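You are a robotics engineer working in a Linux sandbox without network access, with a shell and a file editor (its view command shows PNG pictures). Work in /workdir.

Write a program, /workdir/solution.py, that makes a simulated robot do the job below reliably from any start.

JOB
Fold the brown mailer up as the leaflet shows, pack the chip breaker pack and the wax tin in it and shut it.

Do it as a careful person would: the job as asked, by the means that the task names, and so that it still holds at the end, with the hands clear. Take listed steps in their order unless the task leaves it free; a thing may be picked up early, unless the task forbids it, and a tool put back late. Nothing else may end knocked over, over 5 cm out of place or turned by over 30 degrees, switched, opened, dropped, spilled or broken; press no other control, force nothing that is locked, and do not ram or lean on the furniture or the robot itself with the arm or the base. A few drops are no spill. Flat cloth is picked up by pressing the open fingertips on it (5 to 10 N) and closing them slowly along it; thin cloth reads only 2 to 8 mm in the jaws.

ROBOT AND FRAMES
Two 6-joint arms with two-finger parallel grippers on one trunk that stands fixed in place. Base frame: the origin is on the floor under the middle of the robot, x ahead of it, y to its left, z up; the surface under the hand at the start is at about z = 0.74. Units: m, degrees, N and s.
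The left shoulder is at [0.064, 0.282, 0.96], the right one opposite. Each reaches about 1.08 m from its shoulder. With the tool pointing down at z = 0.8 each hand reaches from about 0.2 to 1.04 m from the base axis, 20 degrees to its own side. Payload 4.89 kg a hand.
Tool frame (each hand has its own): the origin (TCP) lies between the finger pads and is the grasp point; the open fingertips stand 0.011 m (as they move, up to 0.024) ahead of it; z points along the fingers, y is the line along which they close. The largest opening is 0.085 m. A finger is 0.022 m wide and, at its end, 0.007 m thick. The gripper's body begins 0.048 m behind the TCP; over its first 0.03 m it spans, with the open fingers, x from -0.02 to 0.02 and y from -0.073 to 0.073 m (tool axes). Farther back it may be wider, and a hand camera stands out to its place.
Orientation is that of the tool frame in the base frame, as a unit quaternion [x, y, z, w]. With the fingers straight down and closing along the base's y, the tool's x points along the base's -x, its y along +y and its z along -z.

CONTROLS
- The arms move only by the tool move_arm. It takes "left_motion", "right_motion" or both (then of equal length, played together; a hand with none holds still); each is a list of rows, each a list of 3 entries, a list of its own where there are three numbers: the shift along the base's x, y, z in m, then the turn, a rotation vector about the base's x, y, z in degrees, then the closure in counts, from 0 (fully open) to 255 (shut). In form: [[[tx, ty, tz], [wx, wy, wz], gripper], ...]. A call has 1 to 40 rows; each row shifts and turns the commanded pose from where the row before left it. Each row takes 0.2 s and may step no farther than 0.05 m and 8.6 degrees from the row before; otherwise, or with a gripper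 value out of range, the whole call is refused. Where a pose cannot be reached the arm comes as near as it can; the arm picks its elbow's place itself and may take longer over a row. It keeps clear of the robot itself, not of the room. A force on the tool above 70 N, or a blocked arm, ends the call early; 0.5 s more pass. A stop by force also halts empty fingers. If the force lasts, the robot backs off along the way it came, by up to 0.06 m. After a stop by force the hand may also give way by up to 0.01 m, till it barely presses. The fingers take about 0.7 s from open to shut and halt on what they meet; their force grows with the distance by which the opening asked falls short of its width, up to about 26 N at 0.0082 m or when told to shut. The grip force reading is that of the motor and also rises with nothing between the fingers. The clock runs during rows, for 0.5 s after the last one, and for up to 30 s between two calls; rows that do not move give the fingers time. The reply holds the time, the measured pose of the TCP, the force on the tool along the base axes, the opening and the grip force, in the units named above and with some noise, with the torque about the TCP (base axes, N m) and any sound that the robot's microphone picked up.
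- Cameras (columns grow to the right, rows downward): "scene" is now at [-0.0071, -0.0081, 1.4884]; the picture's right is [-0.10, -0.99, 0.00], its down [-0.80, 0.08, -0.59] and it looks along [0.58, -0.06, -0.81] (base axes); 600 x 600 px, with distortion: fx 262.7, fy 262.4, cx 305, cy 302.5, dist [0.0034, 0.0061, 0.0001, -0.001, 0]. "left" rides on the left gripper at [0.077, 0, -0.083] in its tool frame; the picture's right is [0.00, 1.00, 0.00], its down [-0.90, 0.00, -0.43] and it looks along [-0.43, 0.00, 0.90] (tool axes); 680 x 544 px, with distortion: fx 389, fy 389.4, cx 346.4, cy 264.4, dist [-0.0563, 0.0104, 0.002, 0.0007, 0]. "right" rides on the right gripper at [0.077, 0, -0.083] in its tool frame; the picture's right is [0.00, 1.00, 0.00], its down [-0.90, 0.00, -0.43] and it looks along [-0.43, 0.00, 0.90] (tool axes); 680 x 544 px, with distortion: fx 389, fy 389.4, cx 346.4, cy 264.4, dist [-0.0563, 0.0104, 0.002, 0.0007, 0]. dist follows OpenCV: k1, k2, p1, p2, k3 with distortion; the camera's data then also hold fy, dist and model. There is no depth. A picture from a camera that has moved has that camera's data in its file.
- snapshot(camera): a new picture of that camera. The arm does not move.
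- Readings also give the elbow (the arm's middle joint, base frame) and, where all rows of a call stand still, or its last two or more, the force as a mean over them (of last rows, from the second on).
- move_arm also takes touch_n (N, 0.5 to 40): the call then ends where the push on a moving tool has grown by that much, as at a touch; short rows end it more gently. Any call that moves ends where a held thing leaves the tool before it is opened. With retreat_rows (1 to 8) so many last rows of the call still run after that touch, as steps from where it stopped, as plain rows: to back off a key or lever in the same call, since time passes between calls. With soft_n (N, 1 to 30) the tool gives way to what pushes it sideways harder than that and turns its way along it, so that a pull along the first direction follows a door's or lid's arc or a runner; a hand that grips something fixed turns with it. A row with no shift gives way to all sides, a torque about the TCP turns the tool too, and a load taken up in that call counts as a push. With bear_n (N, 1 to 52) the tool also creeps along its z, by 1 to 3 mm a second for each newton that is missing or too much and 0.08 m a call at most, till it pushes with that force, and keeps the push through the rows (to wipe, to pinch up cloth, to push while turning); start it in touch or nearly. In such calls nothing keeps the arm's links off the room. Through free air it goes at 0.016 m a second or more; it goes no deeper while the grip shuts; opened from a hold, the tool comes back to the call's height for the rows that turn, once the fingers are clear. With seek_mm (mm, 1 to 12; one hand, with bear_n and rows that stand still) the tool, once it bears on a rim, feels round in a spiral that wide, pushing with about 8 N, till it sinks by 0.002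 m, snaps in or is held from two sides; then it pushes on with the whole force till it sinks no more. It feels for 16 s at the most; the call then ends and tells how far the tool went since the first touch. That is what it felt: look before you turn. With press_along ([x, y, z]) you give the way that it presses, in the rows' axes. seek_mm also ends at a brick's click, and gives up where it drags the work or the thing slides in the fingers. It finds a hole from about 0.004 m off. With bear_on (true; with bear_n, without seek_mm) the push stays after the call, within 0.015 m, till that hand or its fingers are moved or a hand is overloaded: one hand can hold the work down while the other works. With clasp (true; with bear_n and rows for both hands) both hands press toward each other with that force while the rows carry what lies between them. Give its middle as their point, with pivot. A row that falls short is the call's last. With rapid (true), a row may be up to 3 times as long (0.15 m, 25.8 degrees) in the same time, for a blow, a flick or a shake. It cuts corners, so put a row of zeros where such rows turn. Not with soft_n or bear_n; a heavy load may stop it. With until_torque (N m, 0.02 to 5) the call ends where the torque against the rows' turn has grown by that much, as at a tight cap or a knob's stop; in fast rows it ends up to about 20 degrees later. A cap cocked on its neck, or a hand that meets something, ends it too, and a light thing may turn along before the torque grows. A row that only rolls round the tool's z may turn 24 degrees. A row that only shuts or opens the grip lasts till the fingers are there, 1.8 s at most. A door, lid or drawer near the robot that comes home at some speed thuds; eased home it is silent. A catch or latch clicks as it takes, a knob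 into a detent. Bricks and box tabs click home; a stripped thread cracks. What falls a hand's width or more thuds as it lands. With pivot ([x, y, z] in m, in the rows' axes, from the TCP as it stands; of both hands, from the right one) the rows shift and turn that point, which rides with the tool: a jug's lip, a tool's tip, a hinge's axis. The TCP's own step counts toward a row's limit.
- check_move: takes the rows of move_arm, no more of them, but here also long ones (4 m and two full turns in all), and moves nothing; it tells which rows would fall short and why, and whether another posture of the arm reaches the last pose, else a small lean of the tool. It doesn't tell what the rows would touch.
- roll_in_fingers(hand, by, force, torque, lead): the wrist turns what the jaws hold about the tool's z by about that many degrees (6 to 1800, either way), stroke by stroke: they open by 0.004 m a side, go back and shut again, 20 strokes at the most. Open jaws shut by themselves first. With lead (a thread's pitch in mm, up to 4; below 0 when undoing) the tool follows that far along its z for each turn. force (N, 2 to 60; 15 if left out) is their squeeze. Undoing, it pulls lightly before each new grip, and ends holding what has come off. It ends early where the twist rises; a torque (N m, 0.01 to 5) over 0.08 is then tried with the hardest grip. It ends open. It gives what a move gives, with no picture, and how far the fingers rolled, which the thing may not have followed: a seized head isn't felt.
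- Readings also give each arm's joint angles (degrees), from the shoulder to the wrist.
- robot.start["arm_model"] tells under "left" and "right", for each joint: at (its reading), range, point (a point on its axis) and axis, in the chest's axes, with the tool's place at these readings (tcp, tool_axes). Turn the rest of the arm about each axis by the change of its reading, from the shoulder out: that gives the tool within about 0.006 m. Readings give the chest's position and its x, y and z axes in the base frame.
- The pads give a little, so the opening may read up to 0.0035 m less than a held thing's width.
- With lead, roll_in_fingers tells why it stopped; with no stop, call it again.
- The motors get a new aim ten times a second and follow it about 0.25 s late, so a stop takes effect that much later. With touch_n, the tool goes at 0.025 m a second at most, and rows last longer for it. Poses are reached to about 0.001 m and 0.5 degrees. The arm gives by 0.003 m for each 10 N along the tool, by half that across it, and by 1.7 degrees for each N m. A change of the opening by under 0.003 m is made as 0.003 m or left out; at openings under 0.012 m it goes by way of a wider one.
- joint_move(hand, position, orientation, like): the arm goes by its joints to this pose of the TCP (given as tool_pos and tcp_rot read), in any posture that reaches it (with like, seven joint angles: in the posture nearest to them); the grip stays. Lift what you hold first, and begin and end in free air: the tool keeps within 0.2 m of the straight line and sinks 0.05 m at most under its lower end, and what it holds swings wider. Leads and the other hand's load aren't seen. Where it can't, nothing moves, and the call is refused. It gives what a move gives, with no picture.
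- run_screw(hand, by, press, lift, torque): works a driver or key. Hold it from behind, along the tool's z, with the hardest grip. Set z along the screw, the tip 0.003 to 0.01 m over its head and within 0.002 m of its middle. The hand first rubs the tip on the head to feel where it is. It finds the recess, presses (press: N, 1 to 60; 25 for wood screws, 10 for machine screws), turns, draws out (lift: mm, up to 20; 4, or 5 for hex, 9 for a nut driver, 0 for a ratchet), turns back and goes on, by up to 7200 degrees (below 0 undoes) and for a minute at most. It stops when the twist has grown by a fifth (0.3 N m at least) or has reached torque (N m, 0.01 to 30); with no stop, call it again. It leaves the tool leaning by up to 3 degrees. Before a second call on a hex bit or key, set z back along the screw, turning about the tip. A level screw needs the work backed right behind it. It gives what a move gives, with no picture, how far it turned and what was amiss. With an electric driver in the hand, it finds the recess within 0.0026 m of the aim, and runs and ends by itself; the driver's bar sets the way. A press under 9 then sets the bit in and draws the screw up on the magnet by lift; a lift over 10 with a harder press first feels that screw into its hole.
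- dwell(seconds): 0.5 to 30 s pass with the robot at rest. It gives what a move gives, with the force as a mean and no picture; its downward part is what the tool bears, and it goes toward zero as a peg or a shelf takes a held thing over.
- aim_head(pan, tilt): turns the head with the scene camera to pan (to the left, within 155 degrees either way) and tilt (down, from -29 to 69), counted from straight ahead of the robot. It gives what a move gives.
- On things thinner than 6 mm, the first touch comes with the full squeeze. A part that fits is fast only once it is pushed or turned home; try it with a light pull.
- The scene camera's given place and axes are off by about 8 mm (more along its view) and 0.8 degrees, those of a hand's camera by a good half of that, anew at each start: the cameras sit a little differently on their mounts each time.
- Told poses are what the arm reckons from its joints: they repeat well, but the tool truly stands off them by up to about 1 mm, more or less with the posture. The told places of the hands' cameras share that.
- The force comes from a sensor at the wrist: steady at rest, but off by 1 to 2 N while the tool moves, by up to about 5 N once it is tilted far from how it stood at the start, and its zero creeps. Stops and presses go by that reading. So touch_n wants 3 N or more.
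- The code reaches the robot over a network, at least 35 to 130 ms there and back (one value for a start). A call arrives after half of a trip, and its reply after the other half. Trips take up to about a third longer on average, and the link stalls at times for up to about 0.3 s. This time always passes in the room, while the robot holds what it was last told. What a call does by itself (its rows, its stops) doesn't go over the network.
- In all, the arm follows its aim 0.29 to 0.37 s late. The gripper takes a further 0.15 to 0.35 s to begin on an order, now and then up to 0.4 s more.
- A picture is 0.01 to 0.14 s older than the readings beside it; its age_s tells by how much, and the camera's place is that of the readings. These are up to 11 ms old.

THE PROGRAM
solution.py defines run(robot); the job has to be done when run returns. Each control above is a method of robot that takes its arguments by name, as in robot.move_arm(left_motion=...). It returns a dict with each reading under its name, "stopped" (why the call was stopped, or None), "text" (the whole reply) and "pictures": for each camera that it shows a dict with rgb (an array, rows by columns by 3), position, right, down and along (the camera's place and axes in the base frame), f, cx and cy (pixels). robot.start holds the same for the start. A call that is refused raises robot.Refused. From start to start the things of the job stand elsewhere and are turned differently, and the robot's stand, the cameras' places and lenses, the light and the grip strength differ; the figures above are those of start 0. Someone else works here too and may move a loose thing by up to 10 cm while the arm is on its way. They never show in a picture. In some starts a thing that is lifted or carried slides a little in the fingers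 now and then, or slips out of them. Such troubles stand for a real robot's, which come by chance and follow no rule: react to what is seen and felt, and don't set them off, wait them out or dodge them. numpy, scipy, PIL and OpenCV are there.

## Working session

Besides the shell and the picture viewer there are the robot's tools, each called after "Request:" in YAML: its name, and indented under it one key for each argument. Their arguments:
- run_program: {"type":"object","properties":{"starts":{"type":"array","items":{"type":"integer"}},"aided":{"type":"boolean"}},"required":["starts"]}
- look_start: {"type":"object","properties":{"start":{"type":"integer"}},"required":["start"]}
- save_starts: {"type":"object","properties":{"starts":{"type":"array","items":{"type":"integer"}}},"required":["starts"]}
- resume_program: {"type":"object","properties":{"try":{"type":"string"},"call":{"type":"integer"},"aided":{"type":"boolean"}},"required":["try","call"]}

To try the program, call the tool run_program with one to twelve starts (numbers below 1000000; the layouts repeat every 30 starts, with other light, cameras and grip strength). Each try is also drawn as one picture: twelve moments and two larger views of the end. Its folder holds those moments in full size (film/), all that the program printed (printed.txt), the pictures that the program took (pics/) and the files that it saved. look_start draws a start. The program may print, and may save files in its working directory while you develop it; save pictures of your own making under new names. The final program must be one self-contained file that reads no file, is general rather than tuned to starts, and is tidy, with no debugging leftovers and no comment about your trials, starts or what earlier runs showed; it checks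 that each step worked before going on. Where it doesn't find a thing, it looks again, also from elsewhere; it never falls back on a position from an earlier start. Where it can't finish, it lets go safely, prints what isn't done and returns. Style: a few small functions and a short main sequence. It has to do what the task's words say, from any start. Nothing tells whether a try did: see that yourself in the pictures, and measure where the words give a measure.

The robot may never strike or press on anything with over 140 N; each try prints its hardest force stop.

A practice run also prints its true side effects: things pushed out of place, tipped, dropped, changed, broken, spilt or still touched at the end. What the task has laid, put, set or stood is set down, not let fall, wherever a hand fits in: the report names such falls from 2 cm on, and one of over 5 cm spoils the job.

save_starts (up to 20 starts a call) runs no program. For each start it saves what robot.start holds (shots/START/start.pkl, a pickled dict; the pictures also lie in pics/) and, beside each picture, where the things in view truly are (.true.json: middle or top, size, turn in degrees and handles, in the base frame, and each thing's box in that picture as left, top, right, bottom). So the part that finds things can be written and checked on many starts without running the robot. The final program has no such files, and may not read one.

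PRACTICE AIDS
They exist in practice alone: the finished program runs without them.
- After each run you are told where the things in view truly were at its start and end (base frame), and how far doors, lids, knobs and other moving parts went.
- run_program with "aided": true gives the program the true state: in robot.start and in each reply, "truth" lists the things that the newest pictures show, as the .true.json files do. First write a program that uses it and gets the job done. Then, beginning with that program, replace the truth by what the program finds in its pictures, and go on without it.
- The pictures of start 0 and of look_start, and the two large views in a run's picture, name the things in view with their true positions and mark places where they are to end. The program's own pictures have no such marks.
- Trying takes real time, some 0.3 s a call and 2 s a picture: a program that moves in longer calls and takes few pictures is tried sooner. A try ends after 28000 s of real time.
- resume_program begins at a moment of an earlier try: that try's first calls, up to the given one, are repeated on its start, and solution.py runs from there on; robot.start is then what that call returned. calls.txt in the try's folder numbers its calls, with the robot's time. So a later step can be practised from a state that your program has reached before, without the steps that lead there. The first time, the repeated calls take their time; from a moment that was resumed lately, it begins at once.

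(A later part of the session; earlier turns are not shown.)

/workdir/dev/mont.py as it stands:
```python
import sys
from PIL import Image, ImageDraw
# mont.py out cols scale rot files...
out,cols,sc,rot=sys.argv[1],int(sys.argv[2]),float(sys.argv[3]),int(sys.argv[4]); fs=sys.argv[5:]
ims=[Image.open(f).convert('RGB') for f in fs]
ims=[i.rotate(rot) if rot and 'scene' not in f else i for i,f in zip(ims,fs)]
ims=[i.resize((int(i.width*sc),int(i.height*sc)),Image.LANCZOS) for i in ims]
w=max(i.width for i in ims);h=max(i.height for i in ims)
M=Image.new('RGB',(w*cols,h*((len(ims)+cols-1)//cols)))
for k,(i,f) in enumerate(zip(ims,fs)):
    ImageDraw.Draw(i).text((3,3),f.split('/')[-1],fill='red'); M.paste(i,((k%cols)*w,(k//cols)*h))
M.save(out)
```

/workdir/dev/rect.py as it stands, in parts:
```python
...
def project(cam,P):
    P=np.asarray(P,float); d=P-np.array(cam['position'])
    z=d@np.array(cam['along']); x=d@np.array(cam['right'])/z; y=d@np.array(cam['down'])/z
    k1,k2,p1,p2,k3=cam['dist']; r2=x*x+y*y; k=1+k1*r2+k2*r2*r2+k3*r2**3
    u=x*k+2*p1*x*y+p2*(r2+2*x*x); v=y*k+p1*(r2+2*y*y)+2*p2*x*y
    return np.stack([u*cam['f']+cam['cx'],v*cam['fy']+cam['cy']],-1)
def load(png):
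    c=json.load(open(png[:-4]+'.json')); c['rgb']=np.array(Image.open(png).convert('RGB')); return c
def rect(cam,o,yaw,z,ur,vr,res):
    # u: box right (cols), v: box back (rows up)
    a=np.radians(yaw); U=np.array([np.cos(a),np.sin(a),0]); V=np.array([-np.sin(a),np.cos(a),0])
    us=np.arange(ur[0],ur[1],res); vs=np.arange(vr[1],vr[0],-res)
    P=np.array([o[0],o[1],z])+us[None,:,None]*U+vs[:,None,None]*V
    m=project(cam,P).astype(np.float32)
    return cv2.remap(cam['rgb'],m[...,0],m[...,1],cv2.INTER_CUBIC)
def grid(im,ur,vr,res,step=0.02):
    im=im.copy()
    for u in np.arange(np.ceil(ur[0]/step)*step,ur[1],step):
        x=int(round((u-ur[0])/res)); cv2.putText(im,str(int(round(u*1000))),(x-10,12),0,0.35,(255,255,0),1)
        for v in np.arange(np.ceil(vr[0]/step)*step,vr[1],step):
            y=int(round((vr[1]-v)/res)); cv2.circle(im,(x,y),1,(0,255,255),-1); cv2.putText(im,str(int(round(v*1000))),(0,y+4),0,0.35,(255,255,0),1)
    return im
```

View /workdir/v/a.png

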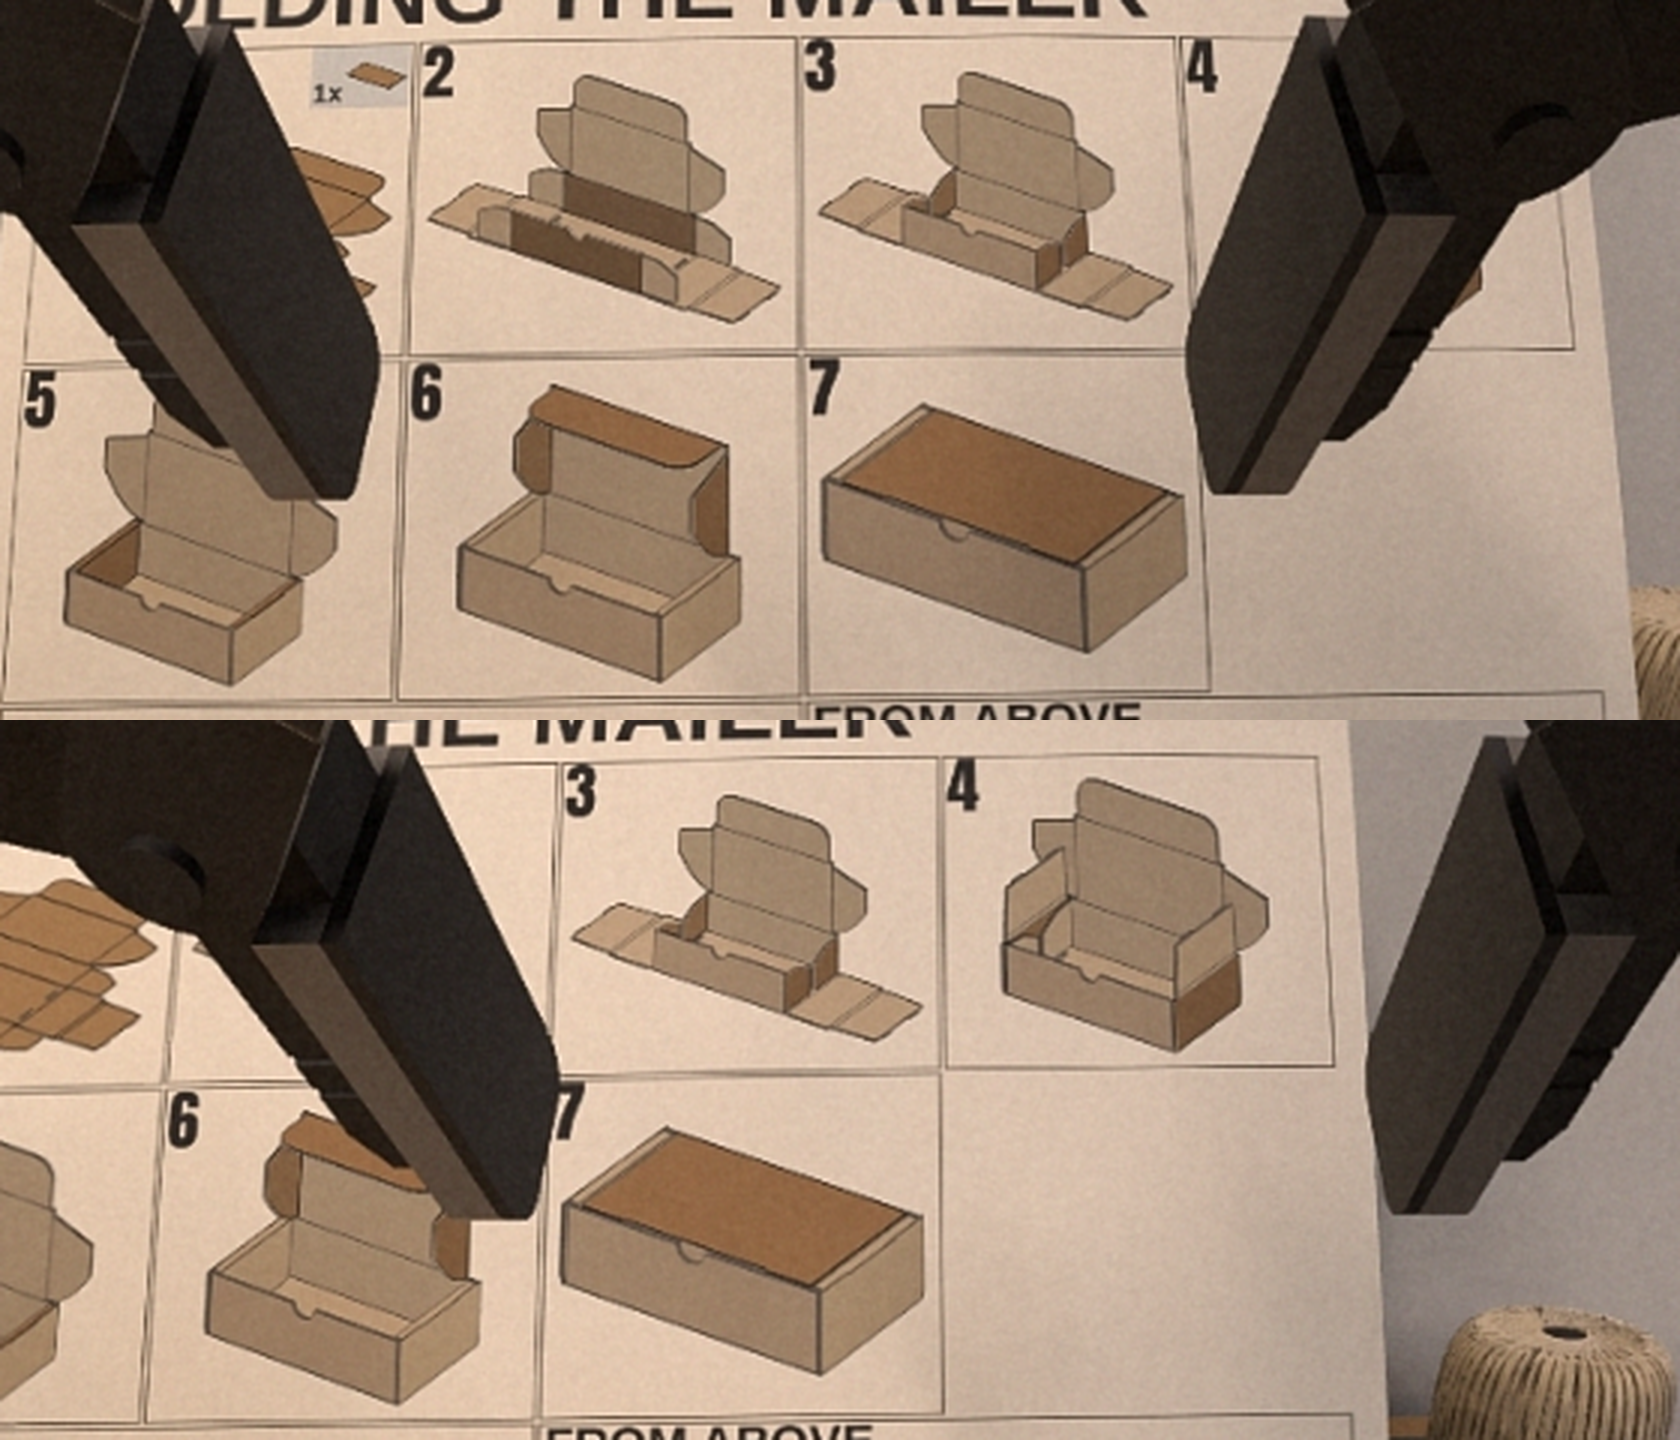

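View /workdir/v/b.png

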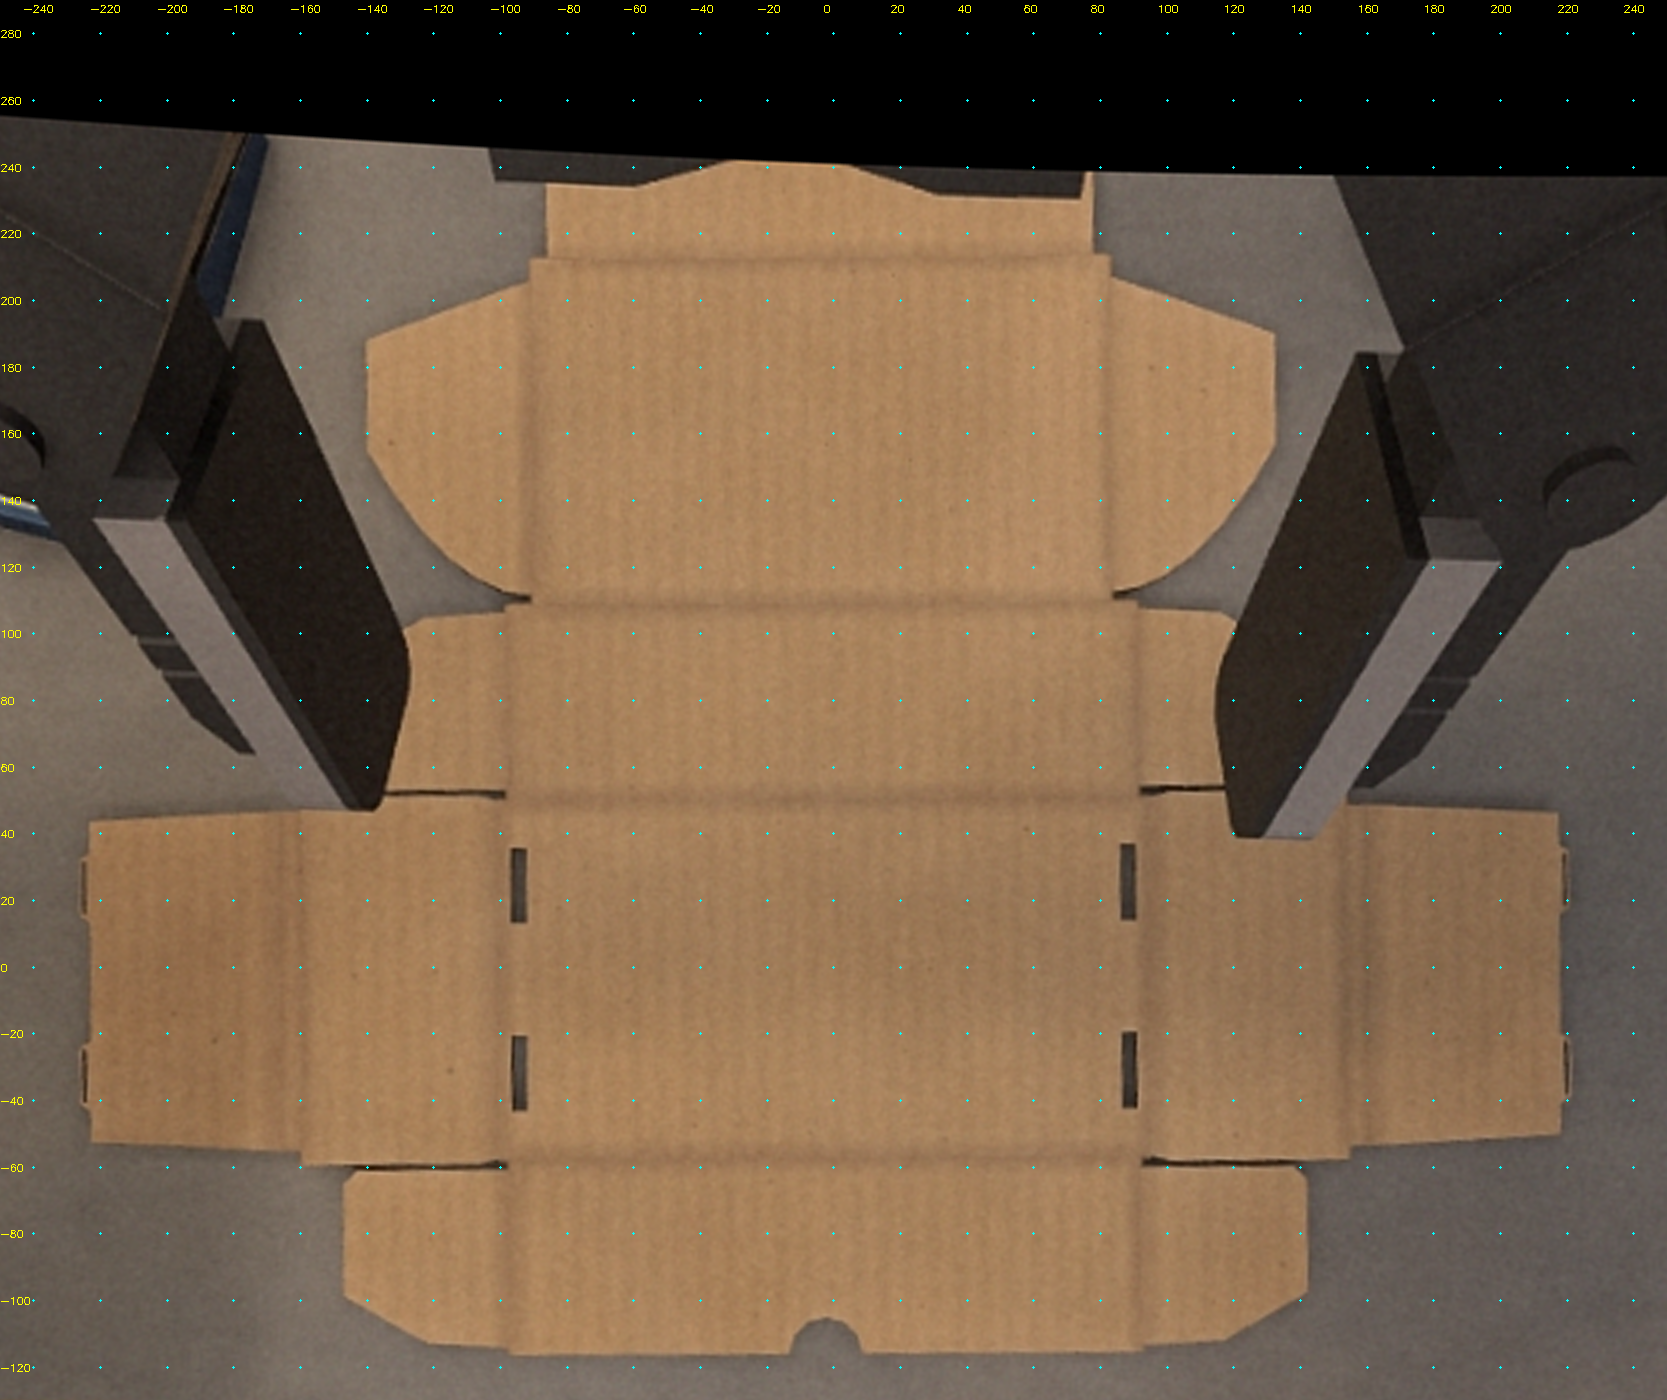

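```bash
cd /workdir; python3 - <<'E'
import json,numpy as np,collections
D=collections.defaultdict(list)
for s in range(30):
    T={}
    for c in ['scene','right','left']:
        for t in json.load(open(f'shots/{s}/pics/000_{c}.true.json'))['things']: T[t['name']]=t
    m=T['brown mailer']; o=np.array(m['centre'])
    tf=T.get('brown mailer tuck flap')
    a=np.radians(m['yaw'])
    if tf: d=np.array(tf['centre'])-o; a=np.arctan2(d[1],d[0])-np.pi/2
    R=np.array([[np.cos(a),np.sin(a),0],[-np.sin(a),np.cos(a),0],[0,0,1]])
    for n,t in T.items():
        if 'pivot' in t:
            D[n].append(np.r_[R@(np.array(t['pivot'])-o),R@(np.array(t['centre'])-o),R@np.array(t['axis']), R@(np.array(t['handles'][0])-o) if 'handles' in t else [0,0,0]])
        elif n in('chip breaker pack','wax tin','mailer leaflet','ball of twine'):
            D[n].append(R@(np.array(t['centre'])-o))
np.set_printoptions(precision=1,suppress=True,linewidth=200)
for n,v in sorted(D.items()):
    v=np.array(v)*1000
    print(n,len(v),v.mean(0)) if v.shape[1]>3 else print(n,v[:,:2].round().astype(int).tolist())
E
python3 - <<'E'
import sys; sys.path.insert(0,'/workdir/dev')
from rect import *
P='/workdir/runs/003_start1/pics/'
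ur,vr=(-.25,.25),(-.13,.29)
ims=[grid(rect(load(P+f),(0.402,-0.019),-88,0.743,ur,vr,0.0005),ur,vr,0.0005) for f in ['019_right.png','022_right.png','024_right.png','026_right.png']]
Image.fromarray(np.vstack([np.hstack(ims[:2]),np.hstack(ims[2:])])).save('/workdir/v/b.png')
E
```

```text
ball of twine [[449, 263], [358, 440], [417, 313], [139, 452], [440, 351], [428, 328], [372, 362], [-54, 538], [253, 537], [425, 273], [371, 390], [125, 562], [191, 513], [467, 394], [194, 551], [507, 277], [468, 372]]
brown mailer back wall 14 [  -0.1   54.2   -0.1   -0.    83.8   -0.1 1001.    -0.2    0.     0.     0.     0. ]
brown mailer front wall 3 [    0.2   -53.4     0.      0.3   -83.      0.  -1000.3    -4.2     0.      0.      0.      0. ]
brown mailer left back ear 23 [ -94.9   84.2   -0.  -118.8   82.1   -0.    -0.7 1001.1    0.  -137.    78.2   -0. ]
brown mailer left front ear 12 [ -94.8  -84.1    0.  -118.8  -82.1    0.    -0.6 1000.5    0.  -136.9  -78.2    0. ]
brown mailer left inner wall 19 [-164.1    0.    -0.1 -193.1    0.1   -0.1   -0.  1000.9    0.  -214.5    0.1   -0.1]
brown mailer left lid wing 25 [ -87.1  163.8    0.  -108.7  165.9    0.    -0.7 1001.1    0.  -129.1  176.9    0. ]
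brown mailer left outer wall 15 [ -98.3   -0.     0.  -128.    -0.     0.    -0.2 1000.6    0.     0.     0.     0. ]
brown mailer left wall top 17 [-157.4    0.2    0.  -160.9    0.2    0.     0.5 1000.8    0.     0.     0.     0. ]
brown mailer lid 16 [  -0.   113.    -0.1   -0.1  165.5    0.  1001.1    0.1    0.     0.     0.     0. ]
brown mailer right back ear 22 [   94.8    84.4    -0.    118.6    82.4    -0.      1.2 -1000.      0.    136.8    78.5    -0. ]
brown mailer right front ear 8 [  95.2  -83.6    0.   118.9  -81.8    0.     4.2 -999.4    0.   137.4  -77.6    0. ]
brown mailer right inner wall 20 [  164.2     0.4     0.    193.3     0.4     0.      1.4 -1000.1     0.    214.4     0.6     0. ]
brown mailer right lid wing 23 [  86.9  163.9    0.   108.4  166.1    0.     0.9 -999.9    0.   128.8  177.     0. ]
brown mailer right outer wall 16 [  98.4    0.3    0.   128.3    0.3    0.     1.4 -999.9    0.     0.     0.     0. ]
brown mailer right wall top 18 [ 157.5    0.5    0.   161.     0.5    0.     2.  -999.8    0.     0.     0.     0. ]
brown mailer tuck flap 19 [  -0.1  217.6    0.     0.   243.7    0.  1000.7    0.3    0.    -0.   261.7    0. ]
chip breaker pack [[-249, 339], [-212, 198], [-175, 283], [-369, 30], [-328, 51], [-265, 289], [-280, 236], [-322, 30], [-282, 175], [-209, 284], [-246, 270], [-328, -29], [-254, 140], [-177, 262], [-333, 311], [-207, 169], [-209, 156], [-351, 106], [-97, 331], [-314, 184], [-382, 49], [-206, 237], [-291, 108], [-150, 289], [-42, 335], [-344, 70], [-239, 176], [-181, 255], [-195, 149], [-217, 204]]
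mailer leaflet [[128, 381], [54, 402], [-217, 346], [-84, 371], [-121, 356], [82, 387], [-315, 326], [-22, 432], [85, 365], [88, 374], [-279, 379], [262, 317], [93, 380], [-191, 386], [197, 342], [147, 429], [-152, 401], [144, 392]]
wax tin [[200, 119], [197, 226], [287, 56], [203, 174], [199, 103], [226, 161], [309, -32], [225, 197], [347, 120], [290, 69], [302, 130], [11, 410], [313, 231], [335, 60], [247, 111], [348, -70], [223, 209], [230, 200], [299, -52], [283, 146], [163, 226], [432, 38], [169, 285], [426, 175], [383, -32], [215, 259], [395, 69], [340, -72], [227, -200], [312, 56]]
```

View /workdir/v/b.png

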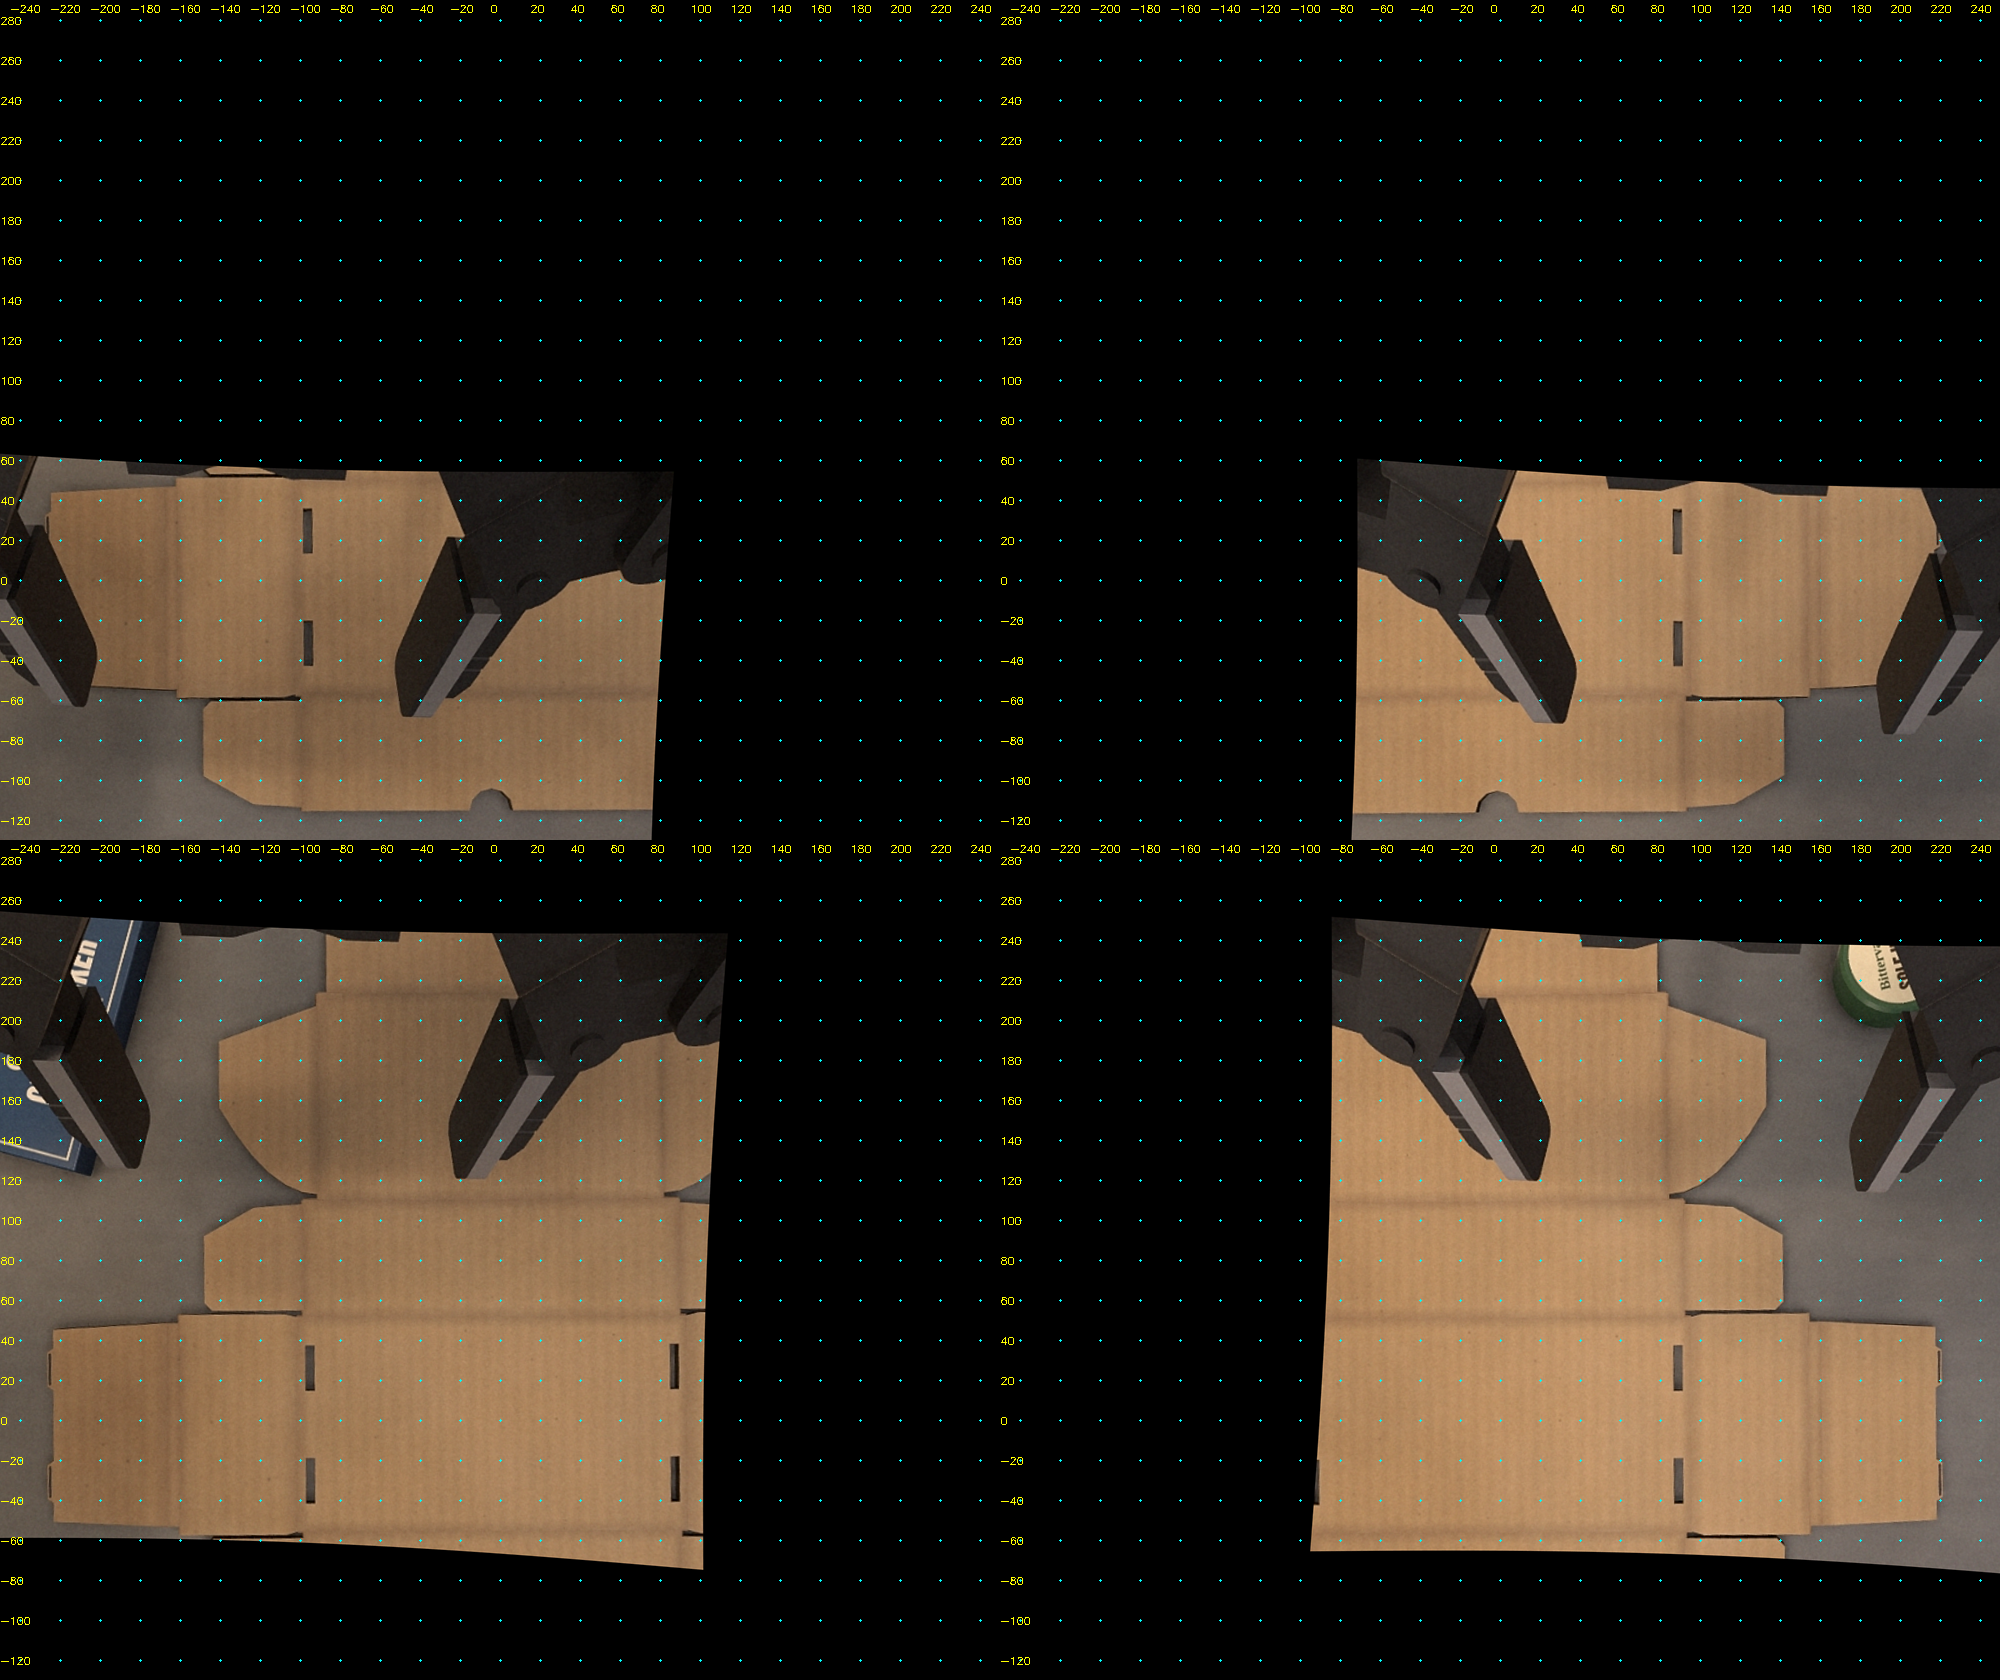

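View /workdir/runs/003_start1/film.png

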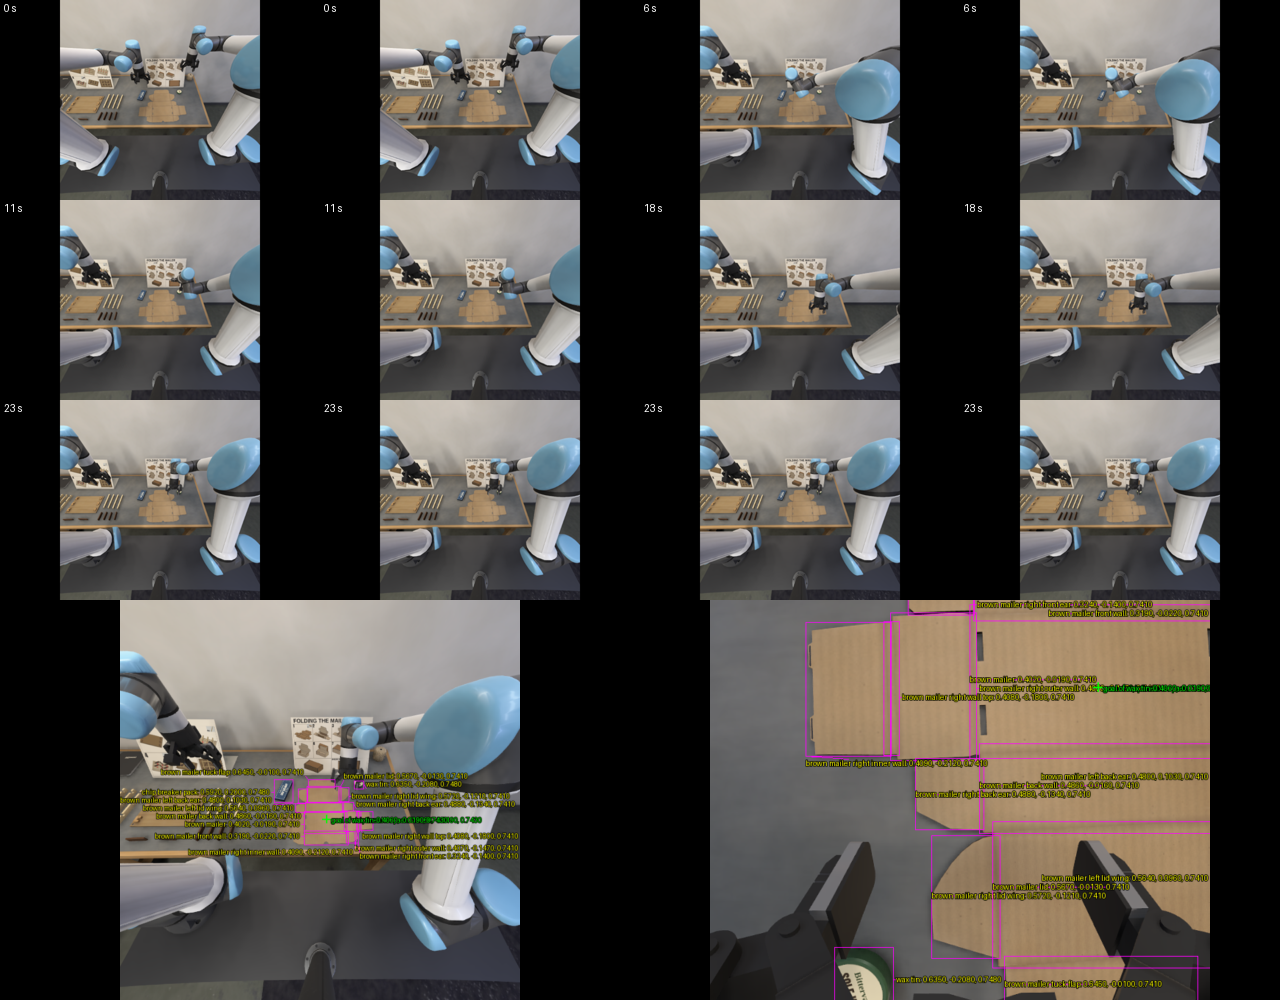

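```bash
cd /workdir
cat > dev/lib0.py <<'E'
import numpy as np, pickle
from scipy.spatial.transform import Rotation as Rot
A=np.array
DOWN=Rot.from_quat([0,1,0,0])
def rz(a): return Rot.from_euler('z',a,degrees=True)
def ry(a): return Rot.from_euler('y',a,degrees=True)
def rx(a): return Rot.from_euler('x',a,degrees=True)
np.set_printoptions(precision=1,suppress=True,linewidth=200)
class Bot:
    def __init__(s,robot):
        s.r=robot; s.last=robot.start; s.n=0; s.calls=0
        s.grip={h:(255 if robot.start[h+'_opening']<0.004 else int(np.clip(255*(1-robot.start[h+'_opening']/0.085),0,255))) for h in ('left','right')}
        s.cmd={h:s.pose(h) for h in ('left','right')}
        s.o=np.zeros(3); s.B=rz(0)
    def frame(s,x,y,yaw): s.o=A([x,y,0.74]); s.B=rz(yaw)
    def pose(s,h): return np.array(s.last[h+'_tool_pos']),Rot.from_quat(s.last[h+'_tcp_rot'])
    def sync(s,h): s.cmd[h]=s.pose(h)
    def P(s,pt,R,off=(0,0,24),g=None):
        "tool point off (mm) at box point pt (mm), R in box frame"
        Rw=s.B*R
        return (s.o+s.B.apply(A(pt)/1000)-Rw.apply(A(off)/1000),Rw,g)
    def where(s,h,off=(0,0,24)):
        p,R=s.pose(h); return s.B.inv().apply(p+R.apply(A(off)/1000)-s.o)*1000
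    def go(s,step=0.04,tag='',off=(0,0,24),quiet=False,**kw):
        tg={h:kw.pop(h) for h in ('left','right') if h in kw}
        tg={h:(w if isinstance(w,list) else [w]) for h,w in tg.items()}
        rows={h:[] for h in tg}
        for i in range(max(len(w) for w in tg.values())):
            n=1
            for h,w in tg.items():
                p,R,g=w[min(i,len(w)-1)]; p0,R0=s.cmd[h]
                n=max(n,int(np.ceil(np.linalg.norm(p-p0)/step)),int(np.ceil(np.degrees((R*R0.inv()).magnitude())/8)))
            for h,w in tg.items():
                p,R,g=w[min(i,len(w)-1)]; p0,R0=s.cmd[h]
                if g is not None: s.grip[h]=int(g)
                rows[h]+=[[((p-p0)/n).tolist(),((R*R0.inv()).as_rotvec(degrees=True)/n).tolist(),s.grip[h]]]*n
                s.cmd[h]=(p,R)
        N=len(next(iter(rows.values())))
        for k in range(0,N,40):
            s.last=s.r.move_arm(**{h+'_motion':r[k:k+40] for h,r in rows.items()},**kw); s.calls+=1
            if s.last['stopped']: break
        out=f"#{s.calls} {tag}"
        for h in tg:
            e=(s.pose(h)[0]-s.cmd[h][0])*1000
            out+=f" {h[0]} at {s.where(h,off)} err {s.B.inv().apply(e)} F {s.B.inv().apply(s.last[h+'_wrist_force'])} op {s.last[h+'_opening']*1000:.1f}"
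            if s.last['stopped'] or 'bear_n' in kw: s.sync(h)
        extra=[l for l in s.last['text'].split('\n') if not l.startswith(('time','left_','right_','chest','head','left joints','right joints','truth'))]
        if not quiet or extra: print(out,s.last['stopped'] or '',extra or '')
        return s.last
    def snap(s,cam,show=True):
        r=s.r.snapshot(camera=cam); s.calls+=1
        if show: s.angles(r)
        return r
    def angles(s,r=None):
        r=r or s.last
        T=r.get('truth') or []
        if isinstance(T,dict): T=T['things']
        sh=lambda n:''.join(w[0].upper() if w in('left','right') else w[:3] for w in n.split()[2:])
        print('   ',' '.join(f"{sh(t['name'])}={t['now']:.0f}" for t in sorted(T,key=lambda t:t['name']) if 'now' in t and abs(t['now'])>0.4),
          [(s.B.inv().apply(A(t['centre'])-s.o)*1000,t['yaw'],t['tilt']) for t in T if t['name']=='brown mailer'])
def tool(az,tilt=0,taz=0):
    "camera side (+x) toward azimuth az (box frame), body leaning by tilt toward azimuth taz"
    return rz(taz)*ry(tilt)*rz(-taz)*rz(az-180)*DOWN
E
cat dev/lib0.py > solution.py; cat >> solution.py <<'E'
def run(robot):
    b=Bot(robot)
    # left gripper photographed by the right camera
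    look=rx(64.5)*rz(90)*DOWN
    b.go(left=(A([0.45,0.14,0.92]),DOWN,0),right=(A([0.45,-0.08,1.03]),look,0))
    b.snap('right')
    b.go(left=(A([0.45,0.14,0.92]),rz(-90)*DOWN,0)); b.snap('right')
    b.go(left=[(A([0.45,0.14,0.92]),rz(-90)*DOWN,75)]*4); b.snap('right')
    b.go(left=[(A([0.45,0.14,0.92]),rz(-90)*DOWN,255)]*4); b.snap('right')
    b.frame(0.402,-0.019,-88)
    b.go(left=b.P((-60,10,60),tool(-90,30,180)),right=b.P((150,-140,150),tool(-90),g=255))
    b.go(left=b.P((-60,10,15),tool(-90,30,180)),right=b.P((50,-130,12),tool(0),g=255))
    print(b.last.keys()); b.angles()
    b.go(right=b.P((50,-130,-5),tool(0)),touch_n=3,step=0.002,tag='touch')
    p,R=b.pose('right')
    for d in (-1,-2,-3,-2,-1,0,1,2,3,10):
        b.go(right=[(p+A([0,0,d/1000]),R,None)]*3,tag=str(d))
    b.go(left=b.P((-60,10,-5),tool(-90,30,180)),touch_n=3,step=0.002,tag='touch')
    b.go(left=[b.cmd['left']+(None,)]*5,bear_n=20,bear_on=True,press_along=[0,0,-1])
    print(b.last['text'])
    b.snap('left'); b.snap('right')
E
```

```text
(no output)
```

Request:
run_program:
  starts: [1]
  aided: true

```text
start 1: the program ran to its end; ended at 38 s after 25 calls; force stops 0; side effects: mailer is still touched; picture: runs/004_start1/film.png
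truly, at the start (base frame, m): brown mailer middle [0.402, -0.019, 0.741], turned -88.0 degrees; chip breaker pack middle [0.592, 0.2, 0.748], turned -13.0 degrees; brown mailer inside top [0.406, -0.019, 0.743], turned -88.0 degrees; wax tin middle [0.635, -0.208, 0.748], turned 15.0 degrees; brown mailer left lid wing middle [0.564, 0.096, 0.741], turned to 0.0 degrees (shut 90.0, open 0.0); brown mailer left back ear middle [0.48, 0.103, 0.741], turned to 0.0 degrees (shut 90.0, open 0.0); brown mailer left wall top middle [0.396, 0.142, 0.741], turned to 0.0 degrees (shut 90.0, open 0.0); brown mailer left inner wall middle [0.395, 0.174, 0.741], turned to 0.0 degrees (shut 90.0, open 0.0); brown mailer left outer wall middle [0.397, 0.109, 0.741], turned to -0.0 degrees (shut 90.0, open 0.0); brown mailer lid middle [0.567, -0.013, 0.741], turned to -0.0 degrees (shut 90.0, open 0.0); brown mailer back wall middle [0.486, -0.016, 0.741], turned to -0.0 degrees (shut 90.0, open 0.0); mailer leaflet middle [0.806, -0.058, 0.873], turned -89.0 degrees; brown mailer tuck flap middle [0.645, -0.01, 0.741], turned to -0.0 degrees (shut 90.0, open 0.0); brown mailer right lid wing middle [0.572, -0.121, 0.741], turned to 0.0 degrees (shut 90.0, open 0.0); ball of twine middle [0.855, -0.36, 0.775], turned -90.0 degrees; brown mailer left front ear middle [0.315, 0.097, 0.741], turned to -0.0 degrees (shut 90.0, open 0.0)
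truly, at the end (base frame, m): brown mailer middle [0.402, -0.019, 0.741], turned -88.0 degrees; chip breaker pack middle [0.592, 0.2, 0.748], turned -13.0 degrees; brown mailer inside top [0.406, -0.019, 0.743], turned -88.0 degrees; wax tin middle [0.635, -0.208, 0.748], turned 15.0 degrees; brown mailer left outer wall middle [0.397, 0.109, 0.741], turned to 0.0 degrees (shut 90.0, open 0.0); brown mailer front wall middle [0.319, -0.022, 0.741], turned to 0.0 degrees (shut 90.0, open 0.0); brown mailer left back ear middle [0.48, 0.103, 0.741], turned to 0.0 degrees (shut 90.0, open 0.0); brown mailer right front ear middle [0.324, -0.14, 0.742], turned to -0.0 degrees (shut 90.0, open 0.0); brown mailer left wall top middle [0.396, 0.142, 0.742], turned to -0.0 degrees (shut 90.0, open 0.0); brown mailer back wall middle [0.486, -0.016, 0.741], turned to 0.0 degrees (shut 90.0, open 0.0); brown mailer left front ear middle [0.316, 0.097, 0.741], turned to 0.0 degrees (shut 90.0, open 0.0); brown mailer left inner wall middle [0.395, 0.174, 0.742], turned to -0.0 degrees (shut 90.0, open 0.0); brown mailer right outer wall middle [0.407, -0.147, 0.741], turned to 0.0 degrees (shut 90.0, open 0.0); brown mailer left lid wing middle [0.564, 0.096, 0.742], turned to 0.0 degrees (shut 90.0, open 0.0); brown mailer lid middle [0.567, -0.013, 0.742], turned to -0.0 degrees (shut 90.0, open 0.0); brown mailer right wall top middle [0.408, -0.18, 0.742], turned to -0.0 degrees (shut 90.0, open 0.0)
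truly, parts that move: brown mailer left lid wing turns from 90 (shut) to 0 (open) degrees: 0 at the start, 0 to 0 on the way, 0 at the end; brown mailer left back ear turns from 90 (shut) to 0 (open) degrees: 0 at the start, 0 to 0 on the way, 0 at the end; brown mailer left wall top turns from 90 (shut) to 0 (open) degrees: 0 at the start, 0 to 0 on the way, -0 at the end; brown mailer left inner wall turns from 90 (shut) to 0 (open) degrees: 0 at the start, 0 to 0 on the way, -0 at the end; brown mailer left outer wall turns from 90 (shut) to 0 (open) degrees: -0 at the start, -0 to -0 on the way, 0 at the end; brown mailer lid turns from 90 (shut) to 0 (open) degrees: -0 at the start, -0 to -0 on the way, -0 at the end; brown mailer back wall turns from 90 (shut) to 0 (open) degrees: -0 at the start, -0 to -0 on the way, 0 at the end; brown mailer tuck flap turns from 90 (shut) to 0 (open) degrees: -0 at the start, -0 to -0 on the way, -0 at the end
 ["stopped in row 8 (right hand): the force on the tool changed by as much as was asked; the commanded pose now lies on the row's line, as far along as the tool got"]
#12 -1 r at [  49.7 -129.8   -0.3] err [-0.  -0.1  1. ] F [ 0.6 -0.6  3.3] op 0.0  
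#13 -2 r at [  49.7 -129.8   -0.3] err [-0.  -0.1  2. ] F [ 1.  -0.8  6.5] op 0.0  
#14 -3 r at [  49.7 -129.8   -0.4] err [-0.  -0.1  2.9] F [ 1.  -1.4  9.3] op 0.0  
#15 -2 r at [  49.7 -129.8   -0.3] err [-0.  -0.1  2. ] F [ 1.2 -0.8  6.8] op 0.0  
#16 -1 r at [  49.7 -129.8   -0.3] err [-0.  -0.1  1. ] F [ 0.3 -0.6  3.8] op 0.0  
#17 0 r at [  49.7 -129.8   -0.3] err [-0.  -0.1  0. ] F [-0.1  0.1  1. ] op 0.0  
#18 1 r at [  49.6 -130.1    1. ] err [-0.1 -0.4  0.3] F [ 0.2 -0.2  0.4] op 0.0  
#19 2 r at [  49.6 -130.1    1.8] err [-0.1 -0.4  0.1] F [-0.1 -0.4 -0.4] op 0.0  
#20 3 r at [  49.6 -129.8    3. ] err [-0.1 -0.1  0.3] F [-0.3 -0.3  0. ] op 0.0  
#21 10 r at [  50.  -130.3    9.9] err [ 0.3 -0.6  0.2] F [-0.1 -0.2 -0.4] op 0.0  
#22 touch l at [-60.    9.6   5.1] err [ 0.1 -0.4 10.1] F [-0.3 -1.5  0.5] op 0.0 stopped in row 7 (left hand): the force on the tool changed by as much as was asked; the commanded pose now lies on the row's line, as far along as the tool got ["stopped in row 7 (left hand): the force on the tool changed by as much as was asked; the commanded pose now lies on the row's line, as far along as the tool got"]
#23  l at [-59.9   9.5   3.5] err [-0.1 -0.1 -1.7] F [-2.  -5.1 19.7] op 0.0  
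time: 37.4
left_tool_pos: [0.409, 0.0533, 0.7642]
left_tcp_rot: [-0.016, 0.965, -0.261, 0.004]
left_wrist_force: [-5.2, 1.8, 19.7]
left_mean force: [-4.69, 1.56, 15.71]
left_still pressing with: 20
left_ft_torque: [-0.11, -0.2, 0.09]
left_opening: 0.0
left_gripper_force: 19.2
left_joint angles: [16.9, 28.5, 0.0, 136.7, 175.9, 61.5, 21.5]
left_elbow: [0.2518, 0.355, 1.3341]
right_tool_pos: [0.2733, -0.0736, 0.7739]
right_tcp_rot: [0.719, -0.695, -0.001, -0.001]
right_wrist_force: [-0.4, -0.1, -0.1]
right_mean force: [-0.07, -0.05, -0.29]
right_ft_torque: [0.01, -0.06, 0.0]
right_opening: 0.0
right_gripper_force: 19.1
right_joint angles: [39.1, 15.6, 0.0, 138.7, 154.4, 89.9, -53.0]
right_elbow: [0.145, -0.3418, 1.3691]
left joints allow a turn about the tool's z of: [190.0, -150.0]
chest position: [-0.0002, -0.0002, 0.96]
chest axes: [[1.0, 0.0, 0.0003], [0.0, 1.0, 0.0], [-0.0003, 0.0, 1.0]]
head pan, tilt: [-0.4, 55.2]
     [(array([0., 0., 1.]), -88.0, 0)]
     [(array([0., 0., 1.]), -88.0, 0)]
```

```bash
cd /workdir; head -14 runs/004_start1/printed.txt | cut -c1-400; P=runs/004_start1/pics; ls $P | grep png; python3 - <<'E'
import sys,glob; sys.path.insert(0,'/workdir/dev')
from rect import *
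fs=sorted(glob.glob('/workdir/runs/004_start1/pics/*right.png'))[1:5]
ims=[]
for f in fs:
    c=load(f); ur,vr,res=(-.10,.10),(-.04,.18),0.0004
    us=np.arange(*ur,res); vs=np.arange(vr[1],vr[0],-res)
    P=np.array([.45,.14,.92])+us[None,:,None]*np.array([1,0,0])+vs[:,None,None]*np.array([0,0,1])
    m=project(c,P).astype(np.float32)
    im=cv2.remap(c['rgb'],m[...,0],m[...,1],cv2.INTER_CUBIC)
    im=(255*(im/255.)**0.55).astype(np.uint8)
    ims.append(grid(im,ur,vr,res))
    print(c['position'],c['along'])
Image.fromarray(np.hstack(ims)).save('/workdir/v/b.png')
E
```

```text
#1  l at [450.1 140.3 895.8] err [ 0.1  0.3 -0.2] F [0.1 0.  0.5] op 85.2 r at [ 450.8  -58.6 1019.3] err [ 0.8 -0.3 -0.4] F [ 2.2  0.  -0.8] op 85.2  
     [(array([402., -19., 741.]), -88.0, 0)]
#3  l at [450.  140.4 895.9] err [ 0.1  0.4 -0.1] F [ 0.5 -0.1 -0.1] op 85.2  
     [(array([402., -19., 741.]), -88.0, 0)]
#5  l at [450.  140.4 895.9] err [ 0.1  0.4 -0.1] F [ 0.1 -0.1 -0.1] op 60.4  
     [(array([402., -19., 741.]), -88.0, 0)]
#7  l at [450.  140.4 895.9] err [ 0.1  0.4 -0.1] F [ 0.3 -0.1 -0.5] op 0.0  
     [(array([402., -19., 741.]), -88.0, 0)]
#9  l at [-60.    9.2  59.9] err [ 0.1 -0.8  0. ] F [-0.5 -1.8  0.4] op 0.0 r at [ 149.6 -138.8  150.3] err [-0.5  1.   0.3] F [0.4 0.1 0.1] op 0.0  
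#10  l at [-59.9   9.6  14.2] err [ 0.2 -0.4 -0.8] F [ 0.1 -1.4  0. ] op 0.0 r at [  49.6 -129.1   11.7] err [-0.4  0.9 -0.3] F [ 0.3 -0.2  0.6] op 0.0  
dict_keys(['stopped', 'text', 'time', 'left_tool_pos', 'left_tcp_rot', 'left_wrist_force', 'left_ft_torque', 'left_opening', 'left_gripper_force', 'left_joint angles', 'left_elbow', 'right_tool_pos', 'right_tcp_rot', 'right_wrist_force', 'right_ft_torque', 'right_opening', 'right_gripper_force', 'right_joint angles', 'right_elbow', "left joints allow a turn about the tool's z of", "right joints al
     [(array([0., 0., 1.]), -88.0, 0)]
#11 touch r at [  49.7 -129.7   -0.3] err [-0.2  0.3  4.7] F [-0.1  0.1  0.7] op 0.0 stopped in row 8 (right hand): the force on the tool changed by as much as was asked; the commanded pose now lies on the row's line, as far along as the tool got ["stopped in row 8 (right hand): the force on the tool changed by as much as was asked; the commanded pose now lies on the row's line, as far along as th
#12 -1 r at [  49.7 -129.8   -0.3] err [-0.  -0.1  1. ] F [ 0.6 -0.6  3.3] op 0.0  
000_left.png
000_right.png
000_scene.png
002_right.png
005_right.png
007_right.png
009_right.png
030_left.png
031_right.png
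[0.4503, -0.1883, 0.9953] [0.0054, 1.0, 0.0042]
[0.4501, -0.1882, 0.9954] [0.0054, 1.0, 0.003]
[0.4501, -0.1882, 0.9954] [0.0054, 1.0, 0.003]
[0.4501, -0.1882, 0.9954] [0.0054, 1.0, 0.003]
```

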